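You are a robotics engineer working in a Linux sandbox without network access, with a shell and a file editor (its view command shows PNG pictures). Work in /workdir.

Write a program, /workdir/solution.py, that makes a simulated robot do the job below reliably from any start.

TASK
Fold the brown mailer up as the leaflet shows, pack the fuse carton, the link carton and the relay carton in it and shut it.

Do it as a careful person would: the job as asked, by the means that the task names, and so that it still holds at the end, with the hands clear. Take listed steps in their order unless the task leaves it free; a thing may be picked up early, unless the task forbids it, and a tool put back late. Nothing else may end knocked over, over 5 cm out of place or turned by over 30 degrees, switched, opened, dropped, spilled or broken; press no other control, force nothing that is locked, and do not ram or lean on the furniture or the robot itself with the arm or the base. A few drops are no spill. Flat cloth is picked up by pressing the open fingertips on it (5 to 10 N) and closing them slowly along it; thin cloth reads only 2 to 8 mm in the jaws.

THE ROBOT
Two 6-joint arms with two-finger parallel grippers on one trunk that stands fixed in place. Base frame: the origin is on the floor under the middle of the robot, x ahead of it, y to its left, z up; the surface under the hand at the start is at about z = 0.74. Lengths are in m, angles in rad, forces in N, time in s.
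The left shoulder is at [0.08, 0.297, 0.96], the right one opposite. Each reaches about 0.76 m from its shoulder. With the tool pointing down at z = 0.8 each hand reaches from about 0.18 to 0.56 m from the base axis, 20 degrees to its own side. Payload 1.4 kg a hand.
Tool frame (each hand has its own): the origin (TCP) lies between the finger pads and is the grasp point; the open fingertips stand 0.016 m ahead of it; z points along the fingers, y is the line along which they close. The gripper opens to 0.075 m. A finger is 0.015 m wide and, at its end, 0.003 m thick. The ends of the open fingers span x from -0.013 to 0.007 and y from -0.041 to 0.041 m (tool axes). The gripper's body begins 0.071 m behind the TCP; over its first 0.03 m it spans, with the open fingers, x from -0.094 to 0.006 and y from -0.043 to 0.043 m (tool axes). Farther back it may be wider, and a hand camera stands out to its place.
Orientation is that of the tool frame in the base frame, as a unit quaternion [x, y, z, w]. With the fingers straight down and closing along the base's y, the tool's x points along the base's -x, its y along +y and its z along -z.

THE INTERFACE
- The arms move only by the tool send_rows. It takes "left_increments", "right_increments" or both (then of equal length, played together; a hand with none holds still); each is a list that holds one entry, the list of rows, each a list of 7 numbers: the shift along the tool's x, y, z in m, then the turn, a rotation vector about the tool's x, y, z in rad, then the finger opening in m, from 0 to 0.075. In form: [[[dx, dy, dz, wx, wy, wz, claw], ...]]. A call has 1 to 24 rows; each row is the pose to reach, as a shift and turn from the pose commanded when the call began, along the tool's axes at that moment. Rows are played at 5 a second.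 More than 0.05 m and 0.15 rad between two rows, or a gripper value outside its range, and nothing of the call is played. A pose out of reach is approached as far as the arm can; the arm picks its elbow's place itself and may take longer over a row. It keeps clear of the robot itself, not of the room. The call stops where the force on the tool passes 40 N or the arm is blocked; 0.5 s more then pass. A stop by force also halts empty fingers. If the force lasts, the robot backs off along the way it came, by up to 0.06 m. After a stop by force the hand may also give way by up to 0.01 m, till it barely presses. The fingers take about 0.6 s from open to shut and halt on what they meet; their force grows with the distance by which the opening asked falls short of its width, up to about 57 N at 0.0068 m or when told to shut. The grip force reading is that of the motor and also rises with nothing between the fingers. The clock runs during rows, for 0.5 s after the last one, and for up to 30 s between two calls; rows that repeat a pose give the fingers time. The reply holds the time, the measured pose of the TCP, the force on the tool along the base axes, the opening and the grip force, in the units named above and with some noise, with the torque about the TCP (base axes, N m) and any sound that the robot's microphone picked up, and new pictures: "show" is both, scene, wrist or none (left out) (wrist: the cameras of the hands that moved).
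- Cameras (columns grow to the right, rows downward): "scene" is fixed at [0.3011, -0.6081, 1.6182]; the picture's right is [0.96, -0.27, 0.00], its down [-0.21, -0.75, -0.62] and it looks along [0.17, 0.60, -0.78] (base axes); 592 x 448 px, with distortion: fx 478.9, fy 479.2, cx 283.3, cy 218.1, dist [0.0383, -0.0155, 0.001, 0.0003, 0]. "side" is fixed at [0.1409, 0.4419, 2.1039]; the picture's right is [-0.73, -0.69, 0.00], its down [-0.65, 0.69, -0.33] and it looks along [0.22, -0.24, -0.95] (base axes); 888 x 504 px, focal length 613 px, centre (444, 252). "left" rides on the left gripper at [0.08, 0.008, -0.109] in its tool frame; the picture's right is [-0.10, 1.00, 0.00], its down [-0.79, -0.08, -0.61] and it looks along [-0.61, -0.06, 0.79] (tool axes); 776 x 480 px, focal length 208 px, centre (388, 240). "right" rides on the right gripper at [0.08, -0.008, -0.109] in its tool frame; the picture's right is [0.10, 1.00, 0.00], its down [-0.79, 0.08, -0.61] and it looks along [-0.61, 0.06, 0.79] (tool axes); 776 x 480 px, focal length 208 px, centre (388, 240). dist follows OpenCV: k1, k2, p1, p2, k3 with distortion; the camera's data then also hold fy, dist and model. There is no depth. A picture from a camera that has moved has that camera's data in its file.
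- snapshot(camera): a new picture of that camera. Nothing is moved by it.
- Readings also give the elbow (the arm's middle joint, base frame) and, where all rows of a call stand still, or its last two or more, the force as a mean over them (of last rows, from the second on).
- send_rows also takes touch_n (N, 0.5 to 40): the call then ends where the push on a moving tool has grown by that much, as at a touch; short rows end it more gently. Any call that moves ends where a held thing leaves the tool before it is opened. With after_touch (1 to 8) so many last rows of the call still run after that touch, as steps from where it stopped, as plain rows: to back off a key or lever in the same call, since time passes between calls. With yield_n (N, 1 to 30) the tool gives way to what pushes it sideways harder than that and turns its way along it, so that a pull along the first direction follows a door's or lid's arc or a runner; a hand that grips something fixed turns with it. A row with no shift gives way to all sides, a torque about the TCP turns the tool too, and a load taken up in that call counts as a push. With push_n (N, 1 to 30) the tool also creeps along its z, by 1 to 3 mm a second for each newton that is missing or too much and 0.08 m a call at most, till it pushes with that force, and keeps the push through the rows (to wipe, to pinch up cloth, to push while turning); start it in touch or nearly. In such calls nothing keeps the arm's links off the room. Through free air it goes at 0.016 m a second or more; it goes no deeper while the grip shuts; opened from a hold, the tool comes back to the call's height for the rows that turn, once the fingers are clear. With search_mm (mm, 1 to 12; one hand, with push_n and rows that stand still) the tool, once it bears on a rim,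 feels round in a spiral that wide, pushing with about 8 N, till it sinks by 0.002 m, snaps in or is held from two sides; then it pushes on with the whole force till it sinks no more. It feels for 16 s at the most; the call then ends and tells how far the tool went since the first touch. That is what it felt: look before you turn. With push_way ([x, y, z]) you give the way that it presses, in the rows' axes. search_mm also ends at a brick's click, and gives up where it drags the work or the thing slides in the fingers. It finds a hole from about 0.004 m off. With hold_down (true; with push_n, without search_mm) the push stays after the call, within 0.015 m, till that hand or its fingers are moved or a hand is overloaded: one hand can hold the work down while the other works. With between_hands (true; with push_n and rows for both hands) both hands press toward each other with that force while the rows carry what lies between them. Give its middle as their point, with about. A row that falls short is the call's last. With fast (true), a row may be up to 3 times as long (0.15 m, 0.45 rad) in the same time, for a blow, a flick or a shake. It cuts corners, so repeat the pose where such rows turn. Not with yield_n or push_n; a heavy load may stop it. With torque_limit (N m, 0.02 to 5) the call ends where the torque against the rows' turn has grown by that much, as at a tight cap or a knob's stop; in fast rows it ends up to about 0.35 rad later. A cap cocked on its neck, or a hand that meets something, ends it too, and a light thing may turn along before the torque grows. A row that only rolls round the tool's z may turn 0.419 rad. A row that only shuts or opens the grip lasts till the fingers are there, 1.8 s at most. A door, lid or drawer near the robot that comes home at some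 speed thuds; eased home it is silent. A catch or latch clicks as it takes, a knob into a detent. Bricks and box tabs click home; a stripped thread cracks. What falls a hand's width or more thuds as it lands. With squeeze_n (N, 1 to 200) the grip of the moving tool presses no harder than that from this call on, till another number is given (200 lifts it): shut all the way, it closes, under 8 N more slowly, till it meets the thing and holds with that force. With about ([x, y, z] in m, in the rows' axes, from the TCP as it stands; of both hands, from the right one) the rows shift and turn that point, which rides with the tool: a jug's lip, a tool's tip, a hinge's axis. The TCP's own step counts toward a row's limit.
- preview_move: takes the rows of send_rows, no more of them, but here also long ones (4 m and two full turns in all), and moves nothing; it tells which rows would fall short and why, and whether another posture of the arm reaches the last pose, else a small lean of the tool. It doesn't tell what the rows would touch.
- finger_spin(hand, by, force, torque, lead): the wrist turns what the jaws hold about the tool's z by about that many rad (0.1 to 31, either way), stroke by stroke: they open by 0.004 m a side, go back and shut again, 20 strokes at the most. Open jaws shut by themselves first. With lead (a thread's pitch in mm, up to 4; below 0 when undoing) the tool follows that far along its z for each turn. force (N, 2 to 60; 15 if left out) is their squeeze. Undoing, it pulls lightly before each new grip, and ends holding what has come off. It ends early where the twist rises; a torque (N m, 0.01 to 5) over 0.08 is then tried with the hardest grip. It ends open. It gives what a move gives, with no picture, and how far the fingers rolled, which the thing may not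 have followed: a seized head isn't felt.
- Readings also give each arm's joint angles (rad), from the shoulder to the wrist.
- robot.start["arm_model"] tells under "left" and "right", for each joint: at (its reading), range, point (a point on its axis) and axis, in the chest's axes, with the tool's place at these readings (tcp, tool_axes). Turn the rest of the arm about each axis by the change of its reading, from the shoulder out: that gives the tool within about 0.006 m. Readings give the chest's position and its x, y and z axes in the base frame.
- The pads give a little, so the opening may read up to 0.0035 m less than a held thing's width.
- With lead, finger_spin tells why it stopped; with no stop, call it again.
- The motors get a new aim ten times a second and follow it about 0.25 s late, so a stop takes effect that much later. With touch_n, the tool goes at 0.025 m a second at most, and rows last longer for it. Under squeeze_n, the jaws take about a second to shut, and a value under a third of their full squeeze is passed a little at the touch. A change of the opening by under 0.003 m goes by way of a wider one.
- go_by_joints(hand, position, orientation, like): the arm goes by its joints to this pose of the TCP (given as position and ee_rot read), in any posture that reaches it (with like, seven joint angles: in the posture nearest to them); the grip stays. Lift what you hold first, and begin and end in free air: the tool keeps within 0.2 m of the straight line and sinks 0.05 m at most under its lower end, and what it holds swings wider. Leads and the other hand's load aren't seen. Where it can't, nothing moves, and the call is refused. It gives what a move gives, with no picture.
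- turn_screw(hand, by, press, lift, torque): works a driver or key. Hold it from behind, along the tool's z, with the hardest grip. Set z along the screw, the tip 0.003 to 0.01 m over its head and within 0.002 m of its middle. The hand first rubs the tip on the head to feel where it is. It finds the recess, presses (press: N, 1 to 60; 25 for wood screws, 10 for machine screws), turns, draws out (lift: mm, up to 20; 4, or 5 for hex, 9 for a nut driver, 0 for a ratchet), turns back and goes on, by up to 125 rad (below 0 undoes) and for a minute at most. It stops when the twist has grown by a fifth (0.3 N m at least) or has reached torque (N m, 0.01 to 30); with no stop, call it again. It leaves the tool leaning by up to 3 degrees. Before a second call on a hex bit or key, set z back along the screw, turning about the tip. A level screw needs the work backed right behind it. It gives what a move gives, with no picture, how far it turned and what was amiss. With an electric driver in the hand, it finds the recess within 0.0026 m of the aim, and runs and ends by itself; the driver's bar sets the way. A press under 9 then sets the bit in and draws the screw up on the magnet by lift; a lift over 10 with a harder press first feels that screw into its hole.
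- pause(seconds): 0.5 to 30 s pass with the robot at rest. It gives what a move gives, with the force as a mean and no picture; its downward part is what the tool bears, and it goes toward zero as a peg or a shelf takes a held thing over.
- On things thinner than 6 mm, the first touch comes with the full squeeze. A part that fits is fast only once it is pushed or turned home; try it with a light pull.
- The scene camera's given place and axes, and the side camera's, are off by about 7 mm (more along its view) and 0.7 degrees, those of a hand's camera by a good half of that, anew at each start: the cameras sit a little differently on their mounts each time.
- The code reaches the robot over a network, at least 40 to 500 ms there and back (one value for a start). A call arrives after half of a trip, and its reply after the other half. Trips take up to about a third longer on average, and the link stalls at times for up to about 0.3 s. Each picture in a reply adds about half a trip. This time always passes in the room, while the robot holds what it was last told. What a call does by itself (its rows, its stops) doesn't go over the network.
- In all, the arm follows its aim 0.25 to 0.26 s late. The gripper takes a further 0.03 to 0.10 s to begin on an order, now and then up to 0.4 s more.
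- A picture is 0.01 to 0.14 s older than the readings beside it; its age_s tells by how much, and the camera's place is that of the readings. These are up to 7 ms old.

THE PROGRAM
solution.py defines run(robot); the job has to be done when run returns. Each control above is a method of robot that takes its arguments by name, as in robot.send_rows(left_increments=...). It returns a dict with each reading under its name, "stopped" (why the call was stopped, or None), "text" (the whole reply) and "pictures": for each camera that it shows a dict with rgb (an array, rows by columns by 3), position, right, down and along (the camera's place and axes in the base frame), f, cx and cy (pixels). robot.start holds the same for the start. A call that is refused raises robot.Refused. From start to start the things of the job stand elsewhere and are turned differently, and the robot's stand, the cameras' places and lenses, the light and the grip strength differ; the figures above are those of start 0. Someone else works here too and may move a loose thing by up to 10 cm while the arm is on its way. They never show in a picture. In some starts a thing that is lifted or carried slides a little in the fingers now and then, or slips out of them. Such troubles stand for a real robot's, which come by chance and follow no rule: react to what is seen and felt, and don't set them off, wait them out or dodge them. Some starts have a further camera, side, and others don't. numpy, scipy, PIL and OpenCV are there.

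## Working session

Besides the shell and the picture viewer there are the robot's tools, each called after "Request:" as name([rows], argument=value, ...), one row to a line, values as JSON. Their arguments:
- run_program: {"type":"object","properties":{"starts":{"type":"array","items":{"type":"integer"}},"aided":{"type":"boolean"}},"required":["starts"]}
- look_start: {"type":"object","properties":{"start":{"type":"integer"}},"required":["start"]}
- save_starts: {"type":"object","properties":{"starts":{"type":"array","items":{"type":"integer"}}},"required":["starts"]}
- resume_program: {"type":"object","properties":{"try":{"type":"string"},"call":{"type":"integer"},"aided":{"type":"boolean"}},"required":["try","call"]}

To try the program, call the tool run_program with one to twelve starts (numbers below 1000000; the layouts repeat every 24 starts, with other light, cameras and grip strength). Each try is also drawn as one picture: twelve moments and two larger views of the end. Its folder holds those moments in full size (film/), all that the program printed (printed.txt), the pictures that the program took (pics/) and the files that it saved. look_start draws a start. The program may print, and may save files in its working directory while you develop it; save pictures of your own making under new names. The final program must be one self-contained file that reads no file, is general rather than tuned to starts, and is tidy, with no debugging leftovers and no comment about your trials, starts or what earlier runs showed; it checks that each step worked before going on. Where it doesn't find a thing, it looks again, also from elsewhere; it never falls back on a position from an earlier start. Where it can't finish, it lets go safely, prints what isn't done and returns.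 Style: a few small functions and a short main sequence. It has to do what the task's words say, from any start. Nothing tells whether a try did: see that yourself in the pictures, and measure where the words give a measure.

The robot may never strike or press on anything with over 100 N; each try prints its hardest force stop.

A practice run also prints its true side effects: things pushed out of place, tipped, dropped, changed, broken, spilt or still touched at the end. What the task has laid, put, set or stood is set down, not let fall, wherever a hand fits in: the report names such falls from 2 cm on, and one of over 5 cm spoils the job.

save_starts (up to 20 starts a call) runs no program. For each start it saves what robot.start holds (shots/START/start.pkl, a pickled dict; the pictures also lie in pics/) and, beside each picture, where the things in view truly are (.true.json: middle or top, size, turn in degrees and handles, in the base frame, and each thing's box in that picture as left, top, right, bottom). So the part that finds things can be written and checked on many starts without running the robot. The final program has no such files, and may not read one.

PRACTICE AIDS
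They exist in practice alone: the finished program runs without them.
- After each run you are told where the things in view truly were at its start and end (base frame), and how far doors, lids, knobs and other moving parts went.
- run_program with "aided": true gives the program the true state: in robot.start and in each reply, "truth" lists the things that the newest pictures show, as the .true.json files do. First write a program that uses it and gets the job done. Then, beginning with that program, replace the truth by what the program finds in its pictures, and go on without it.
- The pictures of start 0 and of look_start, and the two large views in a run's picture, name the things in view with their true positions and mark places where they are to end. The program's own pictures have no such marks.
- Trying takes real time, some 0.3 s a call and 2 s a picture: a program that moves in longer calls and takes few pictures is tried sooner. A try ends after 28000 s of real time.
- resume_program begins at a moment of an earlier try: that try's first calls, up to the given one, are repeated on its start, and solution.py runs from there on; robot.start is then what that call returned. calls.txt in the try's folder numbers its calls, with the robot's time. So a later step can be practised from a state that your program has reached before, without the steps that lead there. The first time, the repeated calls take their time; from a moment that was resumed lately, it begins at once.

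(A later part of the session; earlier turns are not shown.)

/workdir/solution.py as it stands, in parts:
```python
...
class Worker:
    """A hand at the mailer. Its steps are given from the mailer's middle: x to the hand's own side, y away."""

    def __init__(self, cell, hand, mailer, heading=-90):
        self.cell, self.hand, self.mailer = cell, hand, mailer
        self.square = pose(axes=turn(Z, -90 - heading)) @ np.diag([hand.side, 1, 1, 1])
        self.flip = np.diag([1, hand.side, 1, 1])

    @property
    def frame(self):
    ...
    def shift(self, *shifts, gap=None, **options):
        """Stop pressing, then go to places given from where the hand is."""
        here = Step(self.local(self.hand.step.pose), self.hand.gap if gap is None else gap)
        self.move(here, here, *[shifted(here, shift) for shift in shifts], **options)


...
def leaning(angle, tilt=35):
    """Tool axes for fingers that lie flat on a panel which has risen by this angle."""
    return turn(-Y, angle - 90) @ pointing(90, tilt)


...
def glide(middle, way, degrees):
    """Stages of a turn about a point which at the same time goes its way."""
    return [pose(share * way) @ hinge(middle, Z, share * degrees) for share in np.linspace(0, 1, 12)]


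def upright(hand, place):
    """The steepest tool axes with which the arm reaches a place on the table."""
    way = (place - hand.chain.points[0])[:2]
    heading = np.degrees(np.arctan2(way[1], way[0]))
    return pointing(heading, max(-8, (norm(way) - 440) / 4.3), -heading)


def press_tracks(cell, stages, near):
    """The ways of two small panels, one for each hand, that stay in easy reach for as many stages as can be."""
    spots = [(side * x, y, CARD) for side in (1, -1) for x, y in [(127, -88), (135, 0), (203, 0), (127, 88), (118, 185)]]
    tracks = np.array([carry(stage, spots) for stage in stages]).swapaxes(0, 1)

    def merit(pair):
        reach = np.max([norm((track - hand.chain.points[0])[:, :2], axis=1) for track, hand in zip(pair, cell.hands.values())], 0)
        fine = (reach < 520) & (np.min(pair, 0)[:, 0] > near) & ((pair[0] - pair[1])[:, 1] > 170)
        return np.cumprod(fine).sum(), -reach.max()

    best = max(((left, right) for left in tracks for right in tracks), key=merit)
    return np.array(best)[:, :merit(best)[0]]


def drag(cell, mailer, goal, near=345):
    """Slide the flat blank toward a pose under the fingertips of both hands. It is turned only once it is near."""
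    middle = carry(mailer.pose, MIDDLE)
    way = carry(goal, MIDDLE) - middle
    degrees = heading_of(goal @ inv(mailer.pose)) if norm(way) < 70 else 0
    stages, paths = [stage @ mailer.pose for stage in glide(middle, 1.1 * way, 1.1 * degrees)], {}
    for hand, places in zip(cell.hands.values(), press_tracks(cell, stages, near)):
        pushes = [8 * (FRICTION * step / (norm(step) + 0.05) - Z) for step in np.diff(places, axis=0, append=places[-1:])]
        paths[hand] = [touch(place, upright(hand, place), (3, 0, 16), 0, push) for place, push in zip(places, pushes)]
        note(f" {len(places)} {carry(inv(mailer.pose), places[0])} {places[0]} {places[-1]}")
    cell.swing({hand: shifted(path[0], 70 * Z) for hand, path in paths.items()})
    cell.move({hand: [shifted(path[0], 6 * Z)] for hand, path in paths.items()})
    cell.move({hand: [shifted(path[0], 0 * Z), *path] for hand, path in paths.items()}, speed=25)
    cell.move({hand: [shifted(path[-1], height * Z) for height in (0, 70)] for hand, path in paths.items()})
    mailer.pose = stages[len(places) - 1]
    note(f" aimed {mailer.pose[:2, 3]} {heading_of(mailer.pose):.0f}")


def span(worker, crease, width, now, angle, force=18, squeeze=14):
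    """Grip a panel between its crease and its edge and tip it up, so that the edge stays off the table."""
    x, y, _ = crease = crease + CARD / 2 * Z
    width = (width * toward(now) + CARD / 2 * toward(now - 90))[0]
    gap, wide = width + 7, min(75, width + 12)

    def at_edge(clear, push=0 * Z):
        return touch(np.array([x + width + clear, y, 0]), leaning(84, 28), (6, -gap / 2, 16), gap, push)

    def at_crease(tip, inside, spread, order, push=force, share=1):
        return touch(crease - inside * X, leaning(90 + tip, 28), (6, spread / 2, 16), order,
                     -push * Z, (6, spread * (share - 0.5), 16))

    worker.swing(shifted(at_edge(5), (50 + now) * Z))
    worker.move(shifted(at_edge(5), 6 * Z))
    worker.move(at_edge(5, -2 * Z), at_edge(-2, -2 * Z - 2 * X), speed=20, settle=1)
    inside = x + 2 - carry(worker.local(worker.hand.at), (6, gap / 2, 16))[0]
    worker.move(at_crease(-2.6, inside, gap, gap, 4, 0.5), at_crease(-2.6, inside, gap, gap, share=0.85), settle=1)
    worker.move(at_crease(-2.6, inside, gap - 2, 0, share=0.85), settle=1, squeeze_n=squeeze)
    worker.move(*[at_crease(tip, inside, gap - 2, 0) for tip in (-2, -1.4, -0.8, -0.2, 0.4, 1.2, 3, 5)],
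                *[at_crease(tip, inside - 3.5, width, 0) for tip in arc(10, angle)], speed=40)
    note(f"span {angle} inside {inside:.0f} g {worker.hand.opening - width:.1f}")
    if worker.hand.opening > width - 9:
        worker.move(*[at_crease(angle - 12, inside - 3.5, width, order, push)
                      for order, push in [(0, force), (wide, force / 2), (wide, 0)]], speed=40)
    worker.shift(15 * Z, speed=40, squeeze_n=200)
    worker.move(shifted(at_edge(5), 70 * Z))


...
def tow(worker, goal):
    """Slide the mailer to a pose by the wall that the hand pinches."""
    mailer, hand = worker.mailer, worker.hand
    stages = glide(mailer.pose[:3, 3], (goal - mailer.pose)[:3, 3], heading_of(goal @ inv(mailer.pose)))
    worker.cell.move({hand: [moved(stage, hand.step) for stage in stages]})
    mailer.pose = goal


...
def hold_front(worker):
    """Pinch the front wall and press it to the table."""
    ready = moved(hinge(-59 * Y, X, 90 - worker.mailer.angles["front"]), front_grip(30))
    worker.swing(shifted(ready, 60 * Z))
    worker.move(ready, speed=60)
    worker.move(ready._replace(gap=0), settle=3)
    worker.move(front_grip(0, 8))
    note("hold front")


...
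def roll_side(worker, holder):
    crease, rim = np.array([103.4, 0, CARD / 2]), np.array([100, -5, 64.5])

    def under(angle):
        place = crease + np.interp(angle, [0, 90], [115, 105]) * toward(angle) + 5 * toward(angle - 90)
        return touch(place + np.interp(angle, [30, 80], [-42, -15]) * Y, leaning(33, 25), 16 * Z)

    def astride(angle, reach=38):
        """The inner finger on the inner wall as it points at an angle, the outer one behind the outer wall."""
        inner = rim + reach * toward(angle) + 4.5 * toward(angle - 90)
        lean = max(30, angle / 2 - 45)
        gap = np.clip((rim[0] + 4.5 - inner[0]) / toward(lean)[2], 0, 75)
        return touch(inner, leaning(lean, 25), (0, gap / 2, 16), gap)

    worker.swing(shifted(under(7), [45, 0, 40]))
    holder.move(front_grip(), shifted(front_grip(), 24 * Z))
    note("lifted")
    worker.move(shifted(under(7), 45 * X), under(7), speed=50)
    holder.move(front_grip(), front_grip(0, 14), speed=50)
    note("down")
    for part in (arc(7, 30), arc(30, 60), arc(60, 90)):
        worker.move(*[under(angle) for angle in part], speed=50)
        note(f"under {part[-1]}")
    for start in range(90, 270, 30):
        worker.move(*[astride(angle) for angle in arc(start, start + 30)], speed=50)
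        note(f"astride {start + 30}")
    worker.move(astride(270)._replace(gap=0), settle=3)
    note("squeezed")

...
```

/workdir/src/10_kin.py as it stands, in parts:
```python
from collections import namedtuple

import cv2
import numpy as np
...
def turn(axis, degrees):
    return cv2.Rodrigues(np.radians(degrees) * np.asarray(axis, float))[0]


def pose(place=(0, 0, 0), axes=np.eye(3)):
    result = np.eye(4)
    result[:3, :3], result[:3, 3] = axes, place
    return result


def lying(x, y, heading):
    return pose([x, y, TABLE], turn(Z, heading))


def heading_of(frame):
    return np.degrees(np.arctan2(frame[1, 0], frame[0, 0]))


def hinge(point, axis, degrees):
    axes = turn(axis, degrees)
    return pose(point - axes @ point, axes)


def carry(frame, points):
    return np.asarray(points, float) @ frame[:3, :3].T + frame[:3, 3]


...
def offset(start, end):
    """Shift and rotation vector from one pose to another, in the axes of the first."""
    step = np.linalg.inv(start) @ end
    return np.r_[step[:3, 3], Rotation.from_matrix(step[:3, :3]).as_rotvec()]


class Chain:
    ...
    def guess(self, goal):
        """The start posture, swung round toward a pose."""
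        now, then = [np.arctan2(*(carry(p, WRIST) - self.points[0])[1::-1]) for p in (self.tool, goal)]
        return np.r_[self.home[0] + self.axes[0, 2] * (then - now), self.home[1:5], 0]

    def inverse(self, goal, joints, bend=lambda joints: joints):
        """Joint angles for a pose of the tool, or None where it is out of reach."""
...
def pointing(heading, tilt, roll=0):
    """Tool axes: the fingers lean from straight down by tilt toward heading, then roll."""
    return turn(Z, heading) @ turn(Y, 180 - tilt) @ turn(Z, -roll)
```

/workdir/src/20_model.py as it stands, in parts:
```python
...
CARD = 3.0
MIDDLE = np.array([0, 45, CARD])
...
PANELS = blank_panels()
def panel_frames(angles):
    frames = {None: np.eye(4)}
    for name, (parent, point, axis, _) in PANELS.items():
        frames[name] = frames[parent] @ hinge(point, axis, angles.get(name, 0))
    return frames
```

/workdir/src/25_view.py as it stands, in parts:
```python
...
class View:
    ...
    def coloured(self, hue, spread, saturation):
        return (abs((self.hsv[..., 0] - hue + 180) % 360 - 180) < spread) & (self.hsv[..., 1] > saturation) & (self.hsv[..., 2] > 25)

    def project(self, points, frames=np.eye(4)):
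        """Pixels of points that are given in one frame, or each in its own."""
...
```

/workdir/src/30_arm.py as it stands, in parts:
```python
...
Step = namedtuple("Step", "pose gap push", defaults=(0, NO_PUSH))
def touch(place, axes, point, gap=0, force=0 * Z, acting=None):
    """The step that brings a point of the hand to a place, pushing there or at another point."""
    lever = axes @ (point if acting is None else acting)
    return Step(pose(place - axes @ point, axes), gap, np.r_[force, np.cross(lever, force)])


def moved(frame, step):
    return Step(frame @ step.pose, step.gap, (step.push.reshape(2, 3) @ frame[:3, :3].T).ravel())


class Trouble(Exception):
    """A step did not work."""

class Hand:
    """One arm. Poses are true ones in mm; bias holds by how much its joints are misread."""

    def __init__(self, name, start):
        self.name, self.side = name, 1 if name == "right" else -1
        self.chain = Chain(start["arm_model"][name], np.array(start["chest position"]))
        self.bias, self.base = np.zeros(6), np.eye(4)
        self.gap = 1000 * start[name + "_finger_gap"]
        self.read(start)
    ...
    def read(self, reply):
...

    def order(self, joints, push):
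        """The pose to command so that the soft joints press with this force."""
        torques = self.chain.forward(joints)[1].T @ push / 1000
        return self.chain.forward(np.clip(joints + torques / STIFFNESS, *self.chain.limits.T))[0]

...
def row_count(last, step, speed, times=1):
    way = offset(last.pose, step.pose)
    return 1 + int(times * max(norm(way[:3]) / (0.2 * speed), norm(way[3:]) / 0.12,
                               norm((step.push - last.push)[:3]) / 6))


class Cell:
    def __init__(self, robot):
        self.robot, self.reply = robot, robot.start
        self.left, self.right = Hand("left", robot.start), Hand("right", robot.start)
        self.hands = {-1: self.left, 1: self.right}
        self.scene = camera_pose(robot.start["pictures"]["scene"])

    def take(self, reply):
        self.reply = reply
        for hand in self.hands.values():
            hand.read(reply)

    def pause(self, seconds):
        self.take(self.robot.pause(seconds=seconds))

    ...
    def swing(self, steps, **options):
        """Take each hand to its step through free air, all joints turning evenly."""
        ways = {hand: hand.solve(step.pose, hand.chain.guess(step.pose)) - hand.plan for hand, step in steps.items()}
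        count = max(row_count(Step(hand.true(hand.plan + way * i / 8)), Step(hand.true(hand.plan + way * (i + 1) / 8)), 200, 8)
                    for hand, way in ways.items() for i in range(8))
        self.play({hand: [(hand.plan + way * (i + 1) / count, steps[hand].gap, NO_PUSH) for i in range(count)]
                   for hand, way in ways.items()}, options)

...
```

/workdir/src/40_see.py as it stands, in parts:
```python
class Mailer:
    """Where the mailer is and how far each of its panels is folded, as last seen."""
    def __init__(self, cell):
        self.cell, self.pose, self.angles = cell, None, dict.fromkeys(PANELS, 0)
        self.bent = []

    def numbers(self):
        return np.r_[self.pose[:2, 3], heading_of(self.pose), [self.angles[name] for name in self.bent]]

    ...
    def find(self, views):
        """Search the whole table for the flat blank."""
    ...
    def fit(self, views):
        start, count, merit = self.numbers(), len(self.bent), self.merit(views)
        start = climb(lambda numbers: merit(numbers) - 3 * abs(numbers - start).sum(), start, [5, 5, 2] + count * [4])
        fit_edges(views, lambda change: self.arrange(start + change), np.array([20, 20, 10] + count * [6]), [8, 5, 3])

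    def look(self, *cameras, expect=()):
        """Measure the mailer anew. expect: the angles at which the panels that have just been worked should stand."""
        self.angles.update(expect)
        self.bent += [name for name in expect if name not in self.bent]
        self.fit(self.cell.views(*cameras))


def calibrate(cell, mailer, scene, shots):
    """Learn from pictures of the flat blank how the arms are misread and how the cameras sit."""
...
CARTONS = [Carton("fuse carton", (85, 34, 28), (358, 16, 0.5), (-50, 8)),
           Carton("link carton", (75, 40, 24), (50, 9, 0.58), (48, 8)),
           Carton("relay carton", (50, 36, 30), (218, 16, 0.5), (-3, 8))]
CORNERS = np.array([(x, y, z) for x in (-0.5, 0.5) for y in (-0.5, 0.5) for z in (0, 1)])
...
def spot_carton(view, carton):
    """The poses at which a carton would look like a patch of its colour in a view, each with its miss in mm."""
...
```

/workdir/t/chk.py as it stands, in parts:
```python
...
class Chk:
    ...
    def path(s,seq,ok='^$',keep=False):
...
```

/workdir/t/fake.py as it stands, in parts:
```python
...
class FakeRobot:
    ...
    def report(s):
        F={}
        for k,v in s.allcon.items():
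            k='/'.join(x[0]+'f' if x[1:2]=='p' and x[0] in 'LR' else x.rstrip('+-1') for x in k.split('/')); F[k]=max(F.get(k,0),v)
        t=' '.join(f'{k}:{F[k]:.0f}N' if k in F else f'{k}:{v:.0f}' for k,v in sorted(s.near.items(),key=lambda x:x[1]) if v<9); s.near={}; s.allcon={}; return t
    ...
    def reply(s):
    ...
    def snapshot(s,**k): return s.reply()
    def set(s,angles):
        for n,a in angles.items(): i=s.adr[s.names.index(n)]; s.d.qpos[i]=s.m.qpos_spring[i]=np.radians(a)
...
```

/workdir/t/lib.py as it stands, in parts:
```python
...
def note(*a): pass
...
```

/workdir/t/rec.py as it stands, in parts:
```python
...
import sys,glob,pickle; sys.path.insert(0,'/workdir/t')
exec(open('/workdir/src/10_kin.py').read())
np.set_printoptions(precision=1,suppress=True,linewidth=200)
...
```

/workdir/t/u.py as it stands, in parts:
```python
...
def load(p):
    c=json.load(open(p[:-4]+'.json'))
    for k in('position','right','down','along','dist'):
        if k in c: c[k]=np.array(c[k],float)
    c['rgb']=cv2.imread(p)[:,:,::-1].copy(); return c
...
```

```bash
cd /workdir && cp -r src /tmp/src_old && python3 - <<'E'
import re
def sub(f,a,b,n=1):
    s=open(f).read(); assert a in s,(f,a); open(f,'w').write(s.replace(a,b) if n==0 else s.replace(a,b,n))
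sub('src/30_arm.py','''    def order(self, joints, push):''','''    def reaches(self, *steps):
        return all(self.chain.inverse(inv(self.base) @ step.pose, self.chain.guess(step.pose), self.bend) is not None
                   for step in steps)

    def order(self, joints, push):''')
sub('src/30_arm.py','''        self.robot, self.reply = robot, robot.start
''','''        self.robot, self.reply, self.clicks = robot, robot.start, 0
''')
sub('src/30_arm.py','''        self.reply = reply
''','''        self.reply = reply
        self.clicks += "click" in reply["text"]
''')
sub('src/40_see.py','''        self.bent = []
''','''        self.bent, self.holder = [], None
''')
E
cat > src/50_fold.py <<'E'


FRICTION = 0.65


class Worker:
    """A hand at the mailer. Its steps are given from the mailer's middle: x to the hand's own side, y away."""

    def __init__(self, mailer, side, heading=-90):
        self.mailer, self.cell, self.hand = mailer, mailer.cell, mailer.cell.hands[side]
        self.side, self.heading, self.flip = side, heading, np.diag([1, side, 1, 1])

    @property
    def other(self):
        return Worker(self.mailer, -self.side, self.heading)

    @property
    def frame(self):
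        return self.mailer.pose @ pose(axes=turn(Z, -90 - self.heading)) @ np.diag([self.side, 1, 1, 1])

    def placed(self, step):
        step = moved(self.frame, step)
        return Step(step.pose @ self.flip, step.gap, step.push * np.repeat([1, self.side], 3))

    def local(self, tool):
        return inv(self.frame) @ tool @ self.flip

    def move(self, *steps, **options):
        self.cell.move({self.hand: [self.placed(step) for step in steps]}, **options)

    def look(self, expect=()):
        self.mailer.look("scene", self.hand.name, expect=expect)

    def approach(self, step):
        """Swing to a step near the mailer, look from there, and follow if it has been moved meanwhile."""
        for _ in range(3):
            self.cell.swing({self.hand: self.placed(step)})
            self.look()
            if norm(offset(self.hand.step.pose, self.placed(step).pose)[:3]) < 15:
                return
        raise Trouble("the mailer does not stay in its place")

    def shift(self, *shifts, gap=None, **options):
        """Stop pressing, then go to places given from where the hand is."""
        here = Step(self.local(self.hand.step.pose), self.hand.gap if gap is None else gap)
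        self.move(here, here, *[shifted(here, shift) for shift in shifts], **options)

    def pinch(self, step):
        self.move(step._replace(gap=0), settle=3, squeeze_n=200)
        require(1.2 < self.hand.opening < 6, "the fingers have missed the card")


def shifted(step, shift):
    return Step(pose(shift) @ step.pose, step.gap)


def toward(angle):
    return turn(-Y, angle) @ X


def leaning(angle, tilt=35):
    """Tool axes for fingers that lie flat on a panel which has risen by this angle."""
    return turn(-Y, angle - 90) @ pointing(90, tilt)


def arc(start, end):
    return np.linspace(start, end, int(abs(end - start) / 7) + 2)


def rest(cell, *hands, out=370):
    cell.swing({hand: Step(pose([300, -hand.side * out, 960], pointing(0, 0)), 60) for hand in hands or cell.hands.values()})


def survey(mailer):
    """Find the blank, and picture it from postures like those of the work to come."""
    cell, shots = mailer.cell, []
    postures = [((230, 0, 110), leaning(90, 28)), ((190, 0, 90), leaning(40)), ((150, 60, 110), pointing(134, 38, -120)),
                ((60, -20, 90), leaning(90)), ((-20, -20, 110), leaning(130)), ((25, -59, 90), pointing(180, 33)),
                ((60, -60, 100), pointing(90, 0)), ((200, -90, 180), pointing(100, 5))]
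    rest(cell)
    views = cell.views()
    mailer.pose = lying(400, 0, -90)
    for worker in Worker(mailer, -1), Worker(mailer, 1):
        for place, axes in postures:
            cell.swing({worker.hand: worker.placed(touch(np.array(place), axes, 16 * Z, 60))})
            shots.append((*cell.views(worker.hand.name), worker.hand, worker.hand.joints))
        rest(cell, worker.hand)
    scene, = cell.views("scene")
    require(np.mean(scene.table[views[0].card]) < 0.004, "the blank has been moved meanwhile")
    mailer.find(views)
    calibrate(cell, mailer, scene, shots)


def press(worker, place, axes, gap, force):
    steps = [touch(place, axes, (6, 0, 16), gap, -push * Z) for push in (0, force)]
    worker.cell.swing({worker.hand: worker.placed(shifted(steps[0], 90 * Z))})
    worker.move(shifted(steps[0], 6 * Z))
    worker.move(*steps, speed=15)


def glide(middle, way, degrees):
    """Stages of a turn about a point which at the same time goes its way."""
    return [pose(share * way) @ hinge(middle, Z, share * degrees) for share in np.linspace(0, 1, 12)]


def upright(hand, place):
    """The steepest tool axes with which the arm reaches a place on the table."""
    way = (place - hand.chain.points[0])[:2]
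    heading = np.degrees(np.arctan2(way[1], way[0]))
    return pointing(heading, max(-8, (norm(way) - 440) / 4.3), -heading)


def press_tracks(cell, stages):
    """The ways of two small panels, one for each hand, that stay in easy reach for as many stages as can be."""
    spots = [(side * x, y, CARD) for side in (1, -1) for x, y in [(127, -88), (135, 0), (203, 0), (127, 88), (118, 185)]]
    tracks = np.array([carry(stage, spots) for stage in stages]).swapaxes(0, 1)

    def merit(pair):
        reach = np.max([norm((track - hand.chain.points[0])[:, :2], axis=1) for track, hand in zip(pair, cell.hands.values())], 0)
        fine = (reach < 520) & (np.min(pair, 0)[:, 0] > 345) & ((pair[0] - pair[1])[:, 1] > 170)
        return np.cumprod(fine).sum(), -reach.max()

    best = max(((left, right) for left in tracks for right in tracks), key=merit)
    require(merit(best)[0] > 1, "the blank cannot be reached with both hands")
    return np.array(best)[:, :merit(best)[0]]


def drag(mailer, way, degrees):
    """Slide and turn the flat blank under the fingertips of both hands."""
    cell, paths = mailer.cell, {}
    stages = [stage @ mailer.pose for stage in glide(carry(mailer.pose, MIDDLE), 1.1 * way, 1.1 * degrees)]
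    for hand, places in zip(cell.hands.values(), press_tracks(cell, stages)):
        pushes = [8 * (FRICTION * step / (norm(step) + 0.05) - Z) for step in np.diff(places, axis=0, append=places[-1:])]
        paths[hand] = [touch(place, upright(hand, place), (3, 0, 16), 0, push) for place, push in zip(places, pushes)]
        note(f" {len(places)} {carry(inv(mailer.pose), places[0])} {places[0]} {places[-1]}")
    cell.swing({hand: shifted(path[0], 70 * Z) for hand, path in paths.items()})
    cell.move({hand: [shifted(path[0], 6 * Z)] for hand, path in paths.items()})
    cell.move({hand: [shifted(path[0], 0 * Z), *path] for hand, path in paths.items()}, speed=25)
    cell.move({hand: [shifted(path[-1], height * Z) for height in (0, 90)] for hand, path in paths.items()})


def sideways(side, out):
    """The pose at which the front wall faces one hand and the lid the other."""
    return lying(398, -side * out, 90 - 90 * side)


def line_up(mailer, side):
    """Bring the blank near, then turn it sideways."""
    goal = sideways(side, 30)
    for _ in range(9):
        mailer.search()
        way, degrees = carry(goal, MIDDLE) - carry(mailer.pose, MIDDLE), heading_of(goal @ inv(mailer.pose))
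        if abs(way[0]) < 15 and abs(way[1]) < 30 and abs(degrees) < 8:
            return
        drag(mailer, way, degrees if norm(way) < 70 else 0)
    raise Trouble("the blank does not follow the fingers")


def span(worker, crease, width, now, force=18, squeeze=14):
    """Grip a panel between its crease and its edge and tip it up, so that the edge stays off the table."""
    x, y, _ = crease = crease + CARD / 2 * Z
    width = (width * toward(now) + CARD / 2 * toward(now - 90))[0]
    gap, wide, angle = width + 7, min(75, width + 12), 52 - now

    def at_edge(clear, push=0 * Z):
        return touch(np.array([x + width + clear, y, 0]), leaning(84, 28), (6, -gap / 2, 16), gap, push)

    def at_crease(tip, inside, spread, order, push=force, share=1):
        return touch(crease - inside * X, leaning(90 + tip, 28), (6, spread / 2, 16), order,
                     -push * Z, (6, spread * (share - 0.5), 16))

    worker.approach(shifted(at_edge(5), 65 * Z))
    worker.move(shifted(at_edge(5), 6 * Z))
    worker.move(at_edge(5, -2 * Z), at_edge(-2, -2 * Z - 2 * X), speed=20, settle=1)
    inside = x + 2 - carry(worker.local(worker.hand.at), (6, gap / 2, 16))[0]
    worker.move(at_crease(-2.6, inside, gap, gap, 4, 0.5), at_crease(-2.6, inside, gap, gap, share=0.85), settle=1)
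    worker.move(at_crease(-2.6, inside, gap - 2, 0, share=0.85), settle=1, squeeze_n=squeeze)
    worker.move(*[at_crease(tip, inside, gap - 2, 0) for tip in (-2, -1.4, -0.8, -0.2, 0.4, 1.2, 3, 5)],
                *[at_crease(tip, inside - 3.5, width, 0) for tip in arc(10, angle)], speed=40)
    note(f"span {angle:.0f} inside {inside:.0f} g {worker.hand.opening - width:.1f}")
    if worker.hand.opening > width - 9:
        worker.move(*[at_crease(angle - 12, inside - 3.5, width, order, push)
                      for order, push in [(0, force), (wide, force / 2), (wide, 0)]], speed=40)
    worker.shift(15 * Z, speed=40, squeeze_n=200)
    worker.move(shifted(at_edge(5), 65 * Z))


def on_card(crease, angle, reach, force=0 * Z):
    """The fingers pinching a panel that stands at an angle, so far from its crease."""
    return touch(crease + reach * toward(angle), leaning(angle), 16 * Z, 0, force)


def take_edge(worker, name, crease, width):
    """Tip a flat panel up, get the outer finger under it and pinch it. Gives how far from the crease."""
    angles, reach = worker.mailer.angles, width - 24
    for _ in range(4):
        if angles[name] < 18:
            span(worker, crease, width, max(0, angles[name]))
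            worker.look({name: 15})
    require(angles[name] >= 18, "the edge stays on the table")
    pinch = on_card(crease, 38, reach)
    ready = pinch._replace(gap=2 * (reach * toward(38)[2] - 8) / toward(38)[0])
    worker.cell.swing({worker.hand: worker.placed(shifted(ready, [35, 0, 45]))})
    worker.move(shifted(ready, 35 * X), ready, speed=40)
    worker.pinch(pinch)
    note("scoop")
    return reach


def work_crease(worker, steps, seconds, **options):
    """Card springs back: bend the panel far over and let the crease set there."""
    worker.move(*steps, **options)
    for _ in range(seconds // 20):
        worker.cell.pause(20)
    note("over")


def let_go(worker, gap=26, back=60):
    worker.shift(0 * Z, -back * worker.local(worker.hand.at)[:3, 2], gap=gap, speed=60)
    note(" left")


def tow(worker, goal):
    """Slide the mailer to a pose by the wall that the hand pinches."""
    mailer, hand = worker.mailer, worker.hand
    stages = glide(mailer.pose[:3, 3], (goal - mailer.pose)[:3, 3], heading_of(goal @ inv(mailer.pose)))
    worker.cell.move({hand: [moved(stage, hand.step) for stage in stages]})
    mailer.pose = goal


def raise_front(mailer, side):
    worker, crease = Worker(mailer, side, 90 - 90 * side), np.array([59, 28, CARD / 2])
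    reach = take_edge(worker, "front", crease, 62.7)
    over = [on_card(crease, angle, reach, -angle / 35 * Z) for angle in arc(84, 139)]
    work_crease(worker, [on_card(crease, angle, reach, -2 * Z) for angle in arc(38, 84)] + over, 60)
    worker.move(*over[::-1])
    tow(worker, sideways(side, -45))
    let_go(worker)
    rest(worker.cell, worker.hand)
    mailer.look(expect={"front": 83})
    require(mailer.angles["front"] > 70, "the front wall has sprung back")


def raise_back(mailer, side):
    """The back wall is led by the tuck flap, at the far end of the lid, while the other hand holds the floor down."""
    worker, crease = Worker(mailer, side, 90 + 90 * side), np.array([59, 0, CARD / 2])
    reach = take_edge(worker, "tuck", crease + 177.2 * X, 57.1)

    def lift(angle, force=0):
        return on_card(crease + 177.2 * toward(angle), np.interp(angle, [48, 142], [38, 112]), reach,
                       1.5 * toward(angle + 90) - force * toward(angle))

    press(worker.other, np.array([20, -10, CARD]), leaning(74, 16), 0, 12)
    worker.move(*[lift(angle) for angle in arc(3, 98)], lift(98, 5))
    note(" 98")
    worker.other.shift(75 * toward(80), [140, 0, 80])
    rest(worker.cell, worker.other.hand)
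    over = [lift(angle, np.interp(angle, [98, 125], [5, 3])) for angle in arc(98, 142)]
    work_crease(worker, over, 60)
    worker.move(*over[::-1], *[lift(angle, 3) for angle in arc(98, 84)])
    let_go(worker)
    worker.shift([-130, 0, 10])
    mailer.look(expect={"back": 79, "tuck": -7})
    require(mailer.angles["back"] > 60, "the back wall has sprung back")


def front_grip(gap=0, force=0):
    return touch(np.array([25, -59, 40]), pointing(180, 33), 16 * Z, gap, -force * Z)


def release(mailer):
    if mailer.holder:
        let_go(Worker(mailer, mailer.holder.side))
        rest(mailer.cell, mailer.holder)
        mailer.holder = None


def hold_front(worker):
    """Pinch the front wall and press it to the table."""
    def ready():
        return moved(hinge(-59 * Y, X, 90 - worker.mailer.angles["front"]), front_grip(30))

    if worker.mailer.holder is not worker.hand:
        release(worker.mailer)
        worker.approach(shifted(ready(), 60 * Z))
        worker.move(ready(), speed=60)
        worker.pinch(ready())
        worker.mailer.holder = worker.hand
        worker.move(front_grip(0, 8))
        note(" hold front")


def face_robot(worker):
    hold_front(worker)
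    worker.move(front_grip(0, 1))
    tow(worker, lying(420, 0, -90))
    worker.move(front_grip(0, 8))
    worker.mailer.look()
    require(abs(heading_of(worker.mailer.pose) + 90) < 8, "the mailer has not turned along")


def fold_ear(worker, wall):
    _, crease, axis, _ = PANELS[wall + " ear", 1]
    axes, along = {"back": (pointing(134, 38, -120), 89), "front": (pointing(190, 35), -89)}[wall]

    def lead(angle, clear=6):
        frame = panel_frames(worker.mailer.angles)[wall] @ hinge(crease, axis, angle)
        return touch(carry(frame, (np.interp(angle, [0, 60], [148, 139]), along, -clear)), axes, 16 * Z)

    hold_front(worker.other)
    worker.approach(shifted(lead(0, 30), [70, 0, 60]))
    worker.move(shifted(lead(0, 30), 40 * X), lead(0, 30))
    work_crease(worker, [lead(angle) for angle in arc(0, 152)], 20, speed=50)
    worker.move(*[lead(angle) for angle in arc(152, 70)], speed=50)
    worker.shift([70, -10, 40])
    worker.look({(wall + " ear", worker.side): 88})
    require(worker.mailer.angles[wall + " ear", worker.side] > 65, "the ear has sprung back")


def hold_lid(worker):
    """Pinch the lid by its wing and draw it upright."""
    def grip(angles):
        return touch(carry(panel_frames(angles)["lid"], (122, 195, CARD / 2)),
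                     turn(X, angles["back"] - 90) @ pointing(180, 60), 16 * Z, 60)

    worker.approach(shifted(grip(worker.mailer.angles), [80, -20, 30]))
    worker.move(shifted(grip(worker.mailer.angles), 50 * X), grip(worker.mailer.angles), speed=60)
    worker.pinch(grip(worker.mailer.angles))
    worker.move(grip({"back": 91})._replace(gap=0), speed=40)


def roll_side(worker):
    crease, rim, holder = np.array([103.4, 0, CARD / 2]), np.array([100, -5, 64.5]), worker.other

    def under(angle):
        """The shut fingers under the flap: at first its edge rests on their sloping back, then their tip leads it."""
        edge, slope = crease + 130 * toward(angle) + CARD / 2 * toward(angle - 90), max(angle, 49)
        tip = edge - np.interp(angle, [12, 50], [20, 25]) * toward(slope) + 3.5 * toward(slope - 90)
        return touch(tip + np.interp(angle, [30, 80], [-42, -15]) * Y, leaning(33, 25), 16 * Z)

    def astride(angle, reach=38):
        """The inner finger on the inner wall as it points at an angle, the outer one behind the outer wall."""
        inner = rim + reach * toward(angle) + 4.5 * toward(angle - 90)
        lean = max(30, angle / 2 - 45)
        gap = np.clip((rim[0] + 4.5 - inner[0]) / toward(lean)[2], 0, 75)
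        return touch(inner, leaning(lean, 25), (0, gap / 2, 16), gap)

    hold_front(holder)
    worker.approach(shifted(under(12), [40, 0, 50]))
    holder.move(front_grip(), moved(pose(32 * Z) @ hinge(np.array([25, 0, 40]), Y, 3), front_grip()))
    note("lifted")
    worker.move(shifted(under(12), 40 * X), under(12), speed=50)
    holder.move(front_grip(), front_grip(0, 14), speed=50)
    note("down")
    for part in (arc(12, 30), arc(30, 60), arc(60, 90)):
        worker.move(*[under(angle) for angle in part], speed=50)
        note(f" under {part[-1]}")
    for start in range(90, 270, 30):
        worker.move(*[astride(angle) for angle in arc(start, start + 30)], speed=50)
        note(f"astride {start + 30}")
    clicks = worker.cell.clicks
    worker.move(astride(270)._replace(gap=0), settle=3)
    note("squeezed", holder.hand.name)
    if worker.cell.clicks == clicks:
        worker.move(astride(250), speed=30)
        release(worker.mailer)
        hold_lid(holder)
        note("lid held")
        worker.move(astride(270), astride(270)._replace(gap=0), settle=3, speed=30)
        note("squeezed", worker.hand.name)
        worker.move(astride(270)._replace(gap=0, push=np.r_[-10 * Z, 0, 0, 0]), settle=2)
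        note(" pushed")
        let_go(holder)
        rest(holder.cell, holder.hand)
    let_go(worker, 36, 80)
    worker.mailer.look(expect=dict.fromkeys([(name, worker.side) for name in ("outer", "rim", "inner")], 90))
    require(worker.mailer.angles["outer", worker.side] > 75, "the side wall has come undone")
E
cat > src/60_pack.py <<'E'


SHELF = [(530, 385), (470, 462), (440, 395)]


def seek(cell, carton):
    """Look for a carton, from other places too, and give its pose."""
    for out in (370, 520, 220):
        rest(cell, out=out)
        if (frame := locate(cell.views(), carton)) is not None:
            return frame
    raise Trouble(f"the {carton.name} is not found")


def carton_grip(carton, depth, skew=0, lean=0, tilt=32):
    """The open fingers on both long sides of a carton, in its own axes."""
    _, width, height = carton.size
    return touch((height - depth) * Z, turn(Z, skew) @ turn(X, lean) @ pointing(0, tilt), 16 * Z, min(75, width + 24 + abs(skew) / 2))


def choose_grip(hand, frame, grips):
    for grip, end in product(grips, (frame, frame @ hinge(Z, Z, 180))):
        if hand.reaches(*[shifted(moved(end, grip), shift) for shift in ([10, 0, 0], [10, 0, 75])]):
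            return end, grip
    raise Trouble("the carton is out of reach")


def pick(cell, carton, frame, grips, height):
    """Take a carton with the first grip in reach. Gives the hand, the grip and the pose at which the carton was."""
    hand = cell.left if frame[1, 3] > 0 else cell.right
    for _ in range(4):
        frame, grip = choose_grip(hand, frame, grips)
        above = shifted(moved(frame, grip), 70 * Z)
        if norm(offset(hand.step.pose, above.pose) * np.repeat([1, 100], 3)) < 12:
            break
        cell.swing({hand: above})
        frame = locate(cell.views(hand.name), carton)
        require(frame is not None, f"the {carton.name} is no longer there")
    cell.move({hand: [above, moved(frame, grip)]}, speed=60)
    grip = grip._replace(gap=0)
    cell.move({hand: [moved(frame, grip)]}, settle=4, squeeze_n=25)
    cell.move({hand: [shifted(moved(frame, grip), height * Z)]}, speed=60)
    note(f"picked {carton.name}", hand.name)
    require(abs(hand.opening - carton.size[1]) < 12, f"the {carton.name} is not in the fingers")
    return hand, grip, frame


def set_down(cell, hand, step, height, clear):
    cell.move({hand: [shifted(step, height * Z), shifted(step, 8 * Z)]})
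    cell.move({hand: [step._replace(push=np.r_[-2 * Z, 0, 0, 0])]}, speed=20)
    note(" down")
    step = step._replace(gap=min(75, hand.opening + clear))
    cell.move({hand: [step, step, step, shifted(step, 85 * Z)]}, speed=60)


def park(cell, carton):
    """Set a carton aside, clear of the blank and of the hands' ways, and turned as it is to be packed."""
    others = [seek(cell, other)[:2, 3] for other in CARTONS if other != carton]
    turns = sorted(product((0, 12, -12, 25, -25), (0, 8, -8, 16, -16, 25, -25), (10, 0, 20, 30, 40)),
                   key=lambda turns: abs(turns[0]) + 1.5 * abs(turns[1]))
    hand, grip, _ = pick(cell, carton, seek(cell, carton), [carton_grip(carton, 17, *each) for each in turns], 42)
    spot = max([(x, -hand.side * y) for x, y in SHELF], key=lambda spot: min(90, *norm(np.subtract(others, spot), axis=1)))
    set_down(cell, hand, moved(lying(*spot, -heading_of(grip.pose @ hinge(Z, Z, 90)) + 90), grip), 42, 20)
E
python3 - <<'E'
def sub(f,a,b,n=1):
    s=open(f).read(); assert a in s,(f,a); open(f,'w').write(s.replace(a,b) if n==0 else s.replace(a,b,n))
sub('/workdir/src/30_arm.py','''class Hand:''','''def require(condition, complaint):
    if not condition:
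        raise Trouble(complaint)


class Hand:''')
sub('/workdir/src/10_kin.py','import namedtuple\n','import namedtuple\nfrom itertools import product\n')
sub('/workdir/src/40_see.py','''    def look(self,''','''    def search(self):
        views = self.cell.views()
        self.find(views)
        self.fit(views)

    def look(self,''')
open('/workdir/src/40_see.py','a').write('''

def locate(views, carton):
    """The pose of a carton according to the view that shows it best, or None."""
    return min([spot for view in views for spot in spot_carton(view, carton)], key=lambda spot: spot[0], default=(0, None))[1]
''')
E
cat > t/sub.py <<'E'
def sub(f,a,b,n=1):
    f='/workdir/'+f; s=open(f).read(); assert a in s,(f,a); open(f,'w').write(s.replace(a,b) if n==0 else s.replace(a,b,n))
E
```

```text
(no output)
```

```bash
cd /workdir && cat t/chk.py | head -50 && cat > src/60_pack.py <<'E'


SHELF = [(530, 385), (470, 462), (440, 395)]


def seek(cell, *cartons):
    """Look for cartons, from other places too, and give their poses."""
    views = []
    for out in (370, 520, 240):
        rest(cell, out=out)
        views += cell.views()
        frames = [locate(views, carton) for carton in cartons]
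        if all(frame is not None for frame in frames):
            return frames
    raise Trouble("a carton is not found")


def carton_grip(carton, skew=0, lean=0, tilt=32):
    """The open fingers at both long sides of a carton, in its own axes."""
    _, width, height = carton.size
    return touch((height - 16) * Z, turn(Z, skew) @ turn(X, lean) @ pointing(0, tilt), 16 * Z, min(75, width + 24 + abs(skew) / 2))


def choose_grip(hand, frame, grips):
    ends = sorted([frame, frame @ hinge(Z, Z, 180)], key=lambda end: end[:3, 0] @ hand.step.pose[:3, 0])
    for grip, end in product(grips, ends):
        if hand.reaches(*[shifted(moved(end, grip), shift) for shift in (0 * Z, 70 * Z)]):
            return end, grip
    raise Trouble("the carton is out of reach")


def pick(cell, carton, frame, grips):
    """Lift a carton with the first of the grips that is in reach. Gives the hand and that grip."""
    hand = cell.left if frame[1, 3] > 0 else cell.right
    frame, grip = choose_grip(hand, frame, grips)
    for _ in range(3):
        cell.swing({hand: shifted(moved(frame, grip), 70 * Z)})
        frame = locate(cell.views(hand.name), carton)
        require(frame is not None, f"the {carton.name} is no longer there")
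        frame, grip = choose_grip(hand, frame, grips)
        above = shifted(moved(frame, grip), 70 * Z)
        if row_count(hand.step, above, 50) < 3:
            break
    cell.move({hand: [above, moved(frame, grip)]}, speed=60)
    grip = grip._replace(gap=0)
    cell.move({hand: [moved(frame, grip)]}, settle=4, squeeze_n=25)
    cell.move({hand: [shifted(moved(frame, grip), 40 * Z)]}, speed=60)
    note(f"picked {carton.name}", hand.name)
    require(abs(hand.opening - carton.size[1]) < 12, f"the {carton.name} is not in the fingers")
    return hand, grip


def set_down(cell, hand, step, height, clear):
    cell.move({hand: [shifted(step, height * Z), shifted(step, 8 * Z)]})
    cell.move({hand: [step._replace(push=np.r_[-2 * Z, 0, 0, 0])]}, speed=20)
    note(" down")
    step = step._replace(gap=min(75, hand.opening + clear))
    cell.move({hand: [step, step, step, shifted(step, 85 * Z)]}, speed=60, squeeze_n=200)


def park(cell, carton):
    """Set a carton aside, clear of the blank and of the hands' ways, and turned as it is to be packed."""
    frame, *others = seek(cell, carton, *[other for other in CARTONS if other != carton])
    turns = sorted(product((0, 12, -12, 25, -25), (0, 8, -8, 16, -16, 25, -25), (10, 0, 20, 30, 40)),
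                   key=lambda turns: abs(turns[0]) + 1.5 * abs(turns[1]))
    hand, grip = pick(cell, carton, frame, [carton_grip(carton, *each) for each in turns])
    spot = max([(x, -hand.side * y) for x, y in SHELF], key=lambda spot: min(90, *[norm(other[:2, 3] - spot) for other in others]))
    set_down(cell, hand, moved(lying(*spot, 90 - heading_of(grip.pose @ hinge(Z, Z, 90))), grip), 40, 20)


def pack(mailer, carton):
    cell, place = mailer.cell, pose([*carton.place, CARD], turn(Z, 90))
    release(mailer)
    hand, grip = pick(cell, carton, *seek(cell, carton), [carton_grip(carton)])
    beside = moved(mailer.pose @ pose([230 * hand.side, 0, 40], turn(Z, 90)), grip)
    cell.move({hand: [beside]})
    mailer.look("scene", hand.name)
    cell.move({hand: [shifted(beside, 42 * Z)]})
    set_down(cell, hand, moved(mailer.pose @ place, grip), 79, 9)
    note("packed", hand.name)
    require(shows(*cell.views(hand.name), carton, mailer.pose @ place), f"the {carton.name} is not seen in the mailer")
    cell.move({hand: [shifted(beside, 60 * Z)._replace(gap=60)]})
E
cat >> src/40_see.py <<'E'


def shows(view, carton, frame):
    """Whether a view has a carton's colour where that carton should be."""
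    mask = np.zeros(view.tint.shape, np.uint8)
    cv2.fillConvexPoly(mask, cv2.convexHull(np.int32(view.project(CORNERS * carton.size, frame))), 1)
    trace("shows", np.sum(view.coloured(*carton.colour) & (mask > 0)) / max(1, mask.sum()))
    return np.sum(view.coloured(*carton.colour) & (mask > 0)) > 0.1 * mask.sum()
E
cat > exp/dev.py <<'E'

import pickle,os,sys,time,copy
np.set_printoptions(precision=1,suppress=True,linewidth=200)
LOG=open('log.txt','w'); REC=[]; TR=[]
def log(*a): print(*a,file=LOG,flush=True)
_print=print
def print(*a,**k):
    _print(*a,**k)
    if not k: _print('!!',D.n,*a,file=LOG,flush=True)
def trace(*a):
    TR.append(a)
    if a[0]!='fit': log('  ',*a)
STD={'stops so far','taken','stopped','text','clock','pictures','truth','chest position','chest axes'}
SHORT={'front wall':'front','back wall':'back','lid':'lid','tuck flap':'tuck'}
for _s,_n in((1,'right '),(-1,'left ')):
    for _a,_b in(('outer','outer wall'),('rim','wall top'),('inner','inner wall'),('wing','lid wing'),('front ear',)*2,('back ear',)*2): SHORT[_n+_b]=(_a,_s)
wrap=lambda a,p=360:(a+p/2)%p-p/2
nm=lambda n:n if isinstance(n,str) else n[0].replace(' ear','E')+'LR'[n[1]>0]
HK=('bias','base','mount','gap','plan','push','joints','force','opening')
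class Spy:
    def __init__(s,robot):
        s.r=robot; s.Refused=robot.Refused; s.fake=type(robot).__name__=='FakeRobot'; s.start=robot.start
        s.no=int(sys.argv[1]) if s.fake else int(os.getcwd().split('start')[-1].split('_')[0])
        s.n=0; s.A={}; s.A0={}; s.M=s.M0=None; s.K={}; s.G=np.eye(4); s.m=None; s.S={}; s.last=None; s.clock=0; s.see(robot.start)
    def see(s,r):
        for t in r.get('truth') or []:
            if 'now' in t and t['name'][13:] in SHORT: s.A[SHORT[t['name'][13:]]]=t['now']
            if t['name']=='brown mailer': s.M=(*[round(1000*v) for v in t['centre'][:2]],round(t['yaw']),t['tilt'])
            if t['name'].endswith('carton'): s.K[t['name']]=(*[round(1000*v) for v in t['centre']],round(t['yaw']),t.get('tilt'))
    def keep(s):
        m=s.m
        if m: s.S[s.n]=copy.deepcopy(dict(h={h.name:{k:getattr(h,k) for k in HK} for h in m.cell.hands.values()},scene=m.cell.scene,m={k:v for k,v in vars(m).items() if k not in('cell','holder')},holder=m.holder and m.holder.side,d={k:getattr(s,k) for k in('A','M','K','G','n')}))
    def __getattr__(s,name):
        def call(**k):
            s.keep(); r=getattr(s.r,name)(**k); s.n+=1; s.see(r); s.clock=r.get('clock',s.clock)
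            s.last=next((h for h in('left','right') if h+'_increments' in k),s.last)
            x={a:v for a,v in r.items() if a not in STD and not a.startswith(('left_','right_')) and 'allow' not in a}
            if x or r['stopped']: log('  #',s.n,x or '',r['stopped'] or '')
            REC.append(dict(n=s.n,call=name,r={a:v for a,v in r.items() if a!='pictures'},pics=r['pictures'],A=dict(s.A),M=s.M,K=dict(s.K))); return r
        return call
def note(tag='',*cams):
    m=D.m; h=getattr(m.cell,D.last or 'left')
    if not D.fake and PICS and not tag.startswith(' '):
        for cam in('scene',*cams): D.snapshot(camera=cam)
    Bi=inv(m.pose); ch={n:a for n,a in D.A.items() if abs(a-D.A0.get(n,0))>.9}; D.A0.update(ch)
    log(D.n,f'{D.clock:.0f}s',tag.strip(),f"{h.name[0]} e{(carry(Bi@h.at,16*Z)-carry(Bi@h.step.pose,16*Z)).round().astype(int)} F{(Bi[:3,:3]@h.force).round().astype(int)} g{h.opening:.1f}".replace('  ',' ').replace('[ ','['),D.M if D.M!=D.M0 else '',' '.join(f'{nm(k)}={v:.0f}' for k,v in ch.items())); D.M0=D.M
    if D.fake: log('      ',D.r.report())
def judge(m,err=None):
    if not D.M:
        log(D.n,'   look',TR[-1][1:3],m.numbers().round())
        if err: raise err
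        return
    P=D.G@lying(*D.M[:3]); e=offset(P,m.pose); e=np.r_[e[:2],np.degrees(e[5])]; ea={n:m.angles[n]-D.A.get(n,0) for n in m.bent}
    bad=norm(e[:2])>7 or abs(e[2])>3; worse=[n for n,v in ea.items() if abs(v)>15]
    if not D.fake: log(D.n,'   look',*TR[-1][1:3],e.round(),' '.join(f'{nm(n)}{v:+.0f}' for n,v in ea.items() if abs(v)>2.5),'BAD' if bad or worse else '',err or '')
    if D.fake or HELP and bad: m.pose=P
    for n in m.bent if D.fake else worse if HELP else []: m.angles[n]=D.A.get(n,0)
    if err and not HELP: raise err
def install():
    global locate,calibrate,shows,survey
    fit,loc,cal,init=Mailer.fit,locate,calibrate,Mailer.__init__
    def i(m,c): init(m,c); D.m=m
    def f(m,views):
        try: D.fake or fit(m,views)
        except Trouble as e: return judge(m,e)
        judge(m)
    def l(views,c):
        k=D.K.get(c.name); P=k and D.G@lying(k[0],k[1],k[3])
        if D.fake: return P
        p=loc(views,c)
        log(D.n,'   locate',c.name[:5],len(views),k,None if p is None else np.r_[(p-P)[:2,3],wrap(heading_of(p)-heading_of(P),180)].round() if k else np.r_[p[:2,3],heading_of(p)].round()); return p
    def k(c,m,*a):
        cal(c,m,*a); log(D.n,'calibrated',TR[-1][1:3],m.numbers(),D.M,*[np.degrees(h.bias[3:]) for h in c.hands.values()])
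        if D.M: D.G=m.pose@inv(lying(*D.M[:3]))
    Mailer.__init__,Mailer.fit,locate,calibrate=i,f,l,k
    if D.fake:
        class V: table=np.zeros(1); card=np.ones(1,bool)
        Cell.views=lambda c,*a:c.pause(.5) or [V]*len(a or 'abc'); Mailer.find=f; calibrate=lambda *a:note(' surveyed'); shows=lambda *a:True
def restore(run,n):
    S=pickle.load(open(f'/workdir/runs/{run}_start{D.no}/states.pkl','rb')); D.start=S['start']; S=S[n]; m=Mailer(Cell(D))
    for h in m.cell.hands.values(): vars(h).update(S['h'][h.name])
    vars(m).update(S['m']); m.cell.scene=S['scene']; m.holder=m.cell.hands.get(S['holder']); vars(D).update(S['d']); return m
def fresh(**A):
    m=Mailer(Cell(D)); rest(m.cell); D.r.set({(k if k[-1] not in'LR' else (k[:-1].replace('E',' ear'),1 if k[-1]=='R' else -1)):v for k,v in A.items()}); m.look(expect={n:0 for n in PANELS if nm(n) in A}); return m
PICS=HELP=True
_run=run
def run(robot):
    global D
    D=Spy(robot); install(); t0=time.time()
    try: go()
    except Trouble as e: log('TROUBLE',e)
    finally:
        D.keep(); log('END',D.n,f'{D.clock:.0f}s real {time.time()-t0:.0f}s',D.M,D.K,' '.join(f'{nm(k)}={v:.0f}' for k,v in D.A.items()))
        pickle.dump(REC,open('rec.pkl','wb')); pickle.dump(dict(D.S,start=D.start),open('states.pkl','wb'))
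def go(): _run(D)
E
df -h /workdir | tail -1; du -sh runs
```

```text
# kinematic clearance checker (dev only). exec this; uses current src/*.py
import sys,glob,os
_src=open('/workdir/t/fake.py').read().replace("open('/workdir/solution.py').read()","''.join(open(f).read() for f in sorted(glob.glob('/workdir/src/*.py')))").split("if __name__")[0]
exec(_src); os.chdir('/workdir'); np.set_printoptions(precision=1,suppress=True,linewidth=200)
class Chk:
    def __init__(s,x=400,y=0,yaw=-90):
        s.B=pose([x,y,740],turn(Z,yaw)); s.R=R=FakeRobot(18,s.B); s.m,s.d=R.m,R.d; s.m.geom_margin[s.m.geom_contype>1]=.02; s.m.opt.enableflags=0
        s.H={-1:R.H['left'],1:R.H['right']}; s.gn=[s.m.geom(i).name for i in range(s.m.ngeom)]; s.frames=[]
        s.park={k:Step(pose([300,-k*420,950],pointing(0,0))) for k in(1,-1)}; s.pq={k:s.H[k].solve(p.pose,s.H[k].chain.guess(p.pose)) for k,p in s.park.items()}
    def at(s,steps,angles,q=None,keep=False):
        """steps {side:Step in blank frame} -> joints, joint margin, {pair:dist}"""
        d=s.d; d.qpos[:]=s.m.qpos0; Q={}; jm=99
        for n,a in angles.items(): d.qpos[s.R.adr[s.R.names.index(n)]]=np.radians(a)
        for i,k in enumerate((-1,1)):
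            h=s.H[k]; g=0; Q[k]=s.pq[k]
            if k in steps:
                T=s.B@steps[k].pose; g=steps[k].gap; Q[k]=h.solve(T,q[k] if q else h.chain.guess(T))
                jm=min(jm,np.degrees(np.abs(h.chain.limits-Q[k][:,None]).min()))
            d.qpos[8*i:8*i+6]=Q[k]-h.chain.home; d.qpos[8*i+6:8*i+8]=g/2000
        mujoco.mj_kinematics(s.m,d); mujoco.mj_collision(s.m,d); D={}
        for (a,b),x in zip(d.contact.geom,d.contact.dist):
            if s.m.geom_contype[a]<s.m.geom_contype[b]: a,b=b,a
            if s.m.geom_contype[a]>1: key=s.gn[a]+'/'+s.gn[b]; D[key]=min(D.get(key,99),x*1000)
        if keep: s.frames.append({n:carry(pose(1000*d.xpos[b],d.xmat[b].reshape(3,3)),v) for n,v in s.R.V.items() for b in[s.m.geom(n).bodyid[0]]}); pickle.dump((s.B,s.frames),open('/tmp/fake/frames.pkl','wb'))
        return Q,jm,D
    def path(s,seq,ok='^$',keep=False):
        import re
        q=None; J=99; D={}
        try:
            for steps,angles in seq:
                q,jm,d=s.at(steps,angles,q,keep); J=min(J,jm)
                for k,v in d.items():
                    if not re.search(ok,k): D[k]=min(D.get(k,99),v)
        except Trouble: return -99,'unreachable'
        w=sorted(D.items(),key=lambda x:x[1])[:3]
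        return round(min([J*1.5]+[v for _,v in w]),1),f'J{J:.0f} '+' '.join(f'{k}:{v:.0f}' for k,v in w)
def spot(name,point,angles): return carry(panel_frames(angles)[name],point)
def best(fn,*grids,n=6):
    r=sorted(((*fn(*p),p) for p in itertools.product(*grids)),key=lambda x:-x[0])
    for x in r[:n]: print(x[2],x[0],x[1])
    return r
def ax(s,h,t,r=0): return pointing(90+s*(h-90),t,s*r)
def finger(L): return np.array([(x,s*(3+.31*l),-l) for l in(0,L) for x in(7,-6-.82*l) for s in(1,-1)])
def push(name,pt,A,axes,L=0,clear=0):
    F=panel_frames(A)[name]; return touch(carry(F,(*pt,-clear-(finger(L)@axes.T@F[:3,2]).max())),axes,(0,0,16))
/dev/vda        252G  2.8G   79G   4% /
1.3G	runs
```

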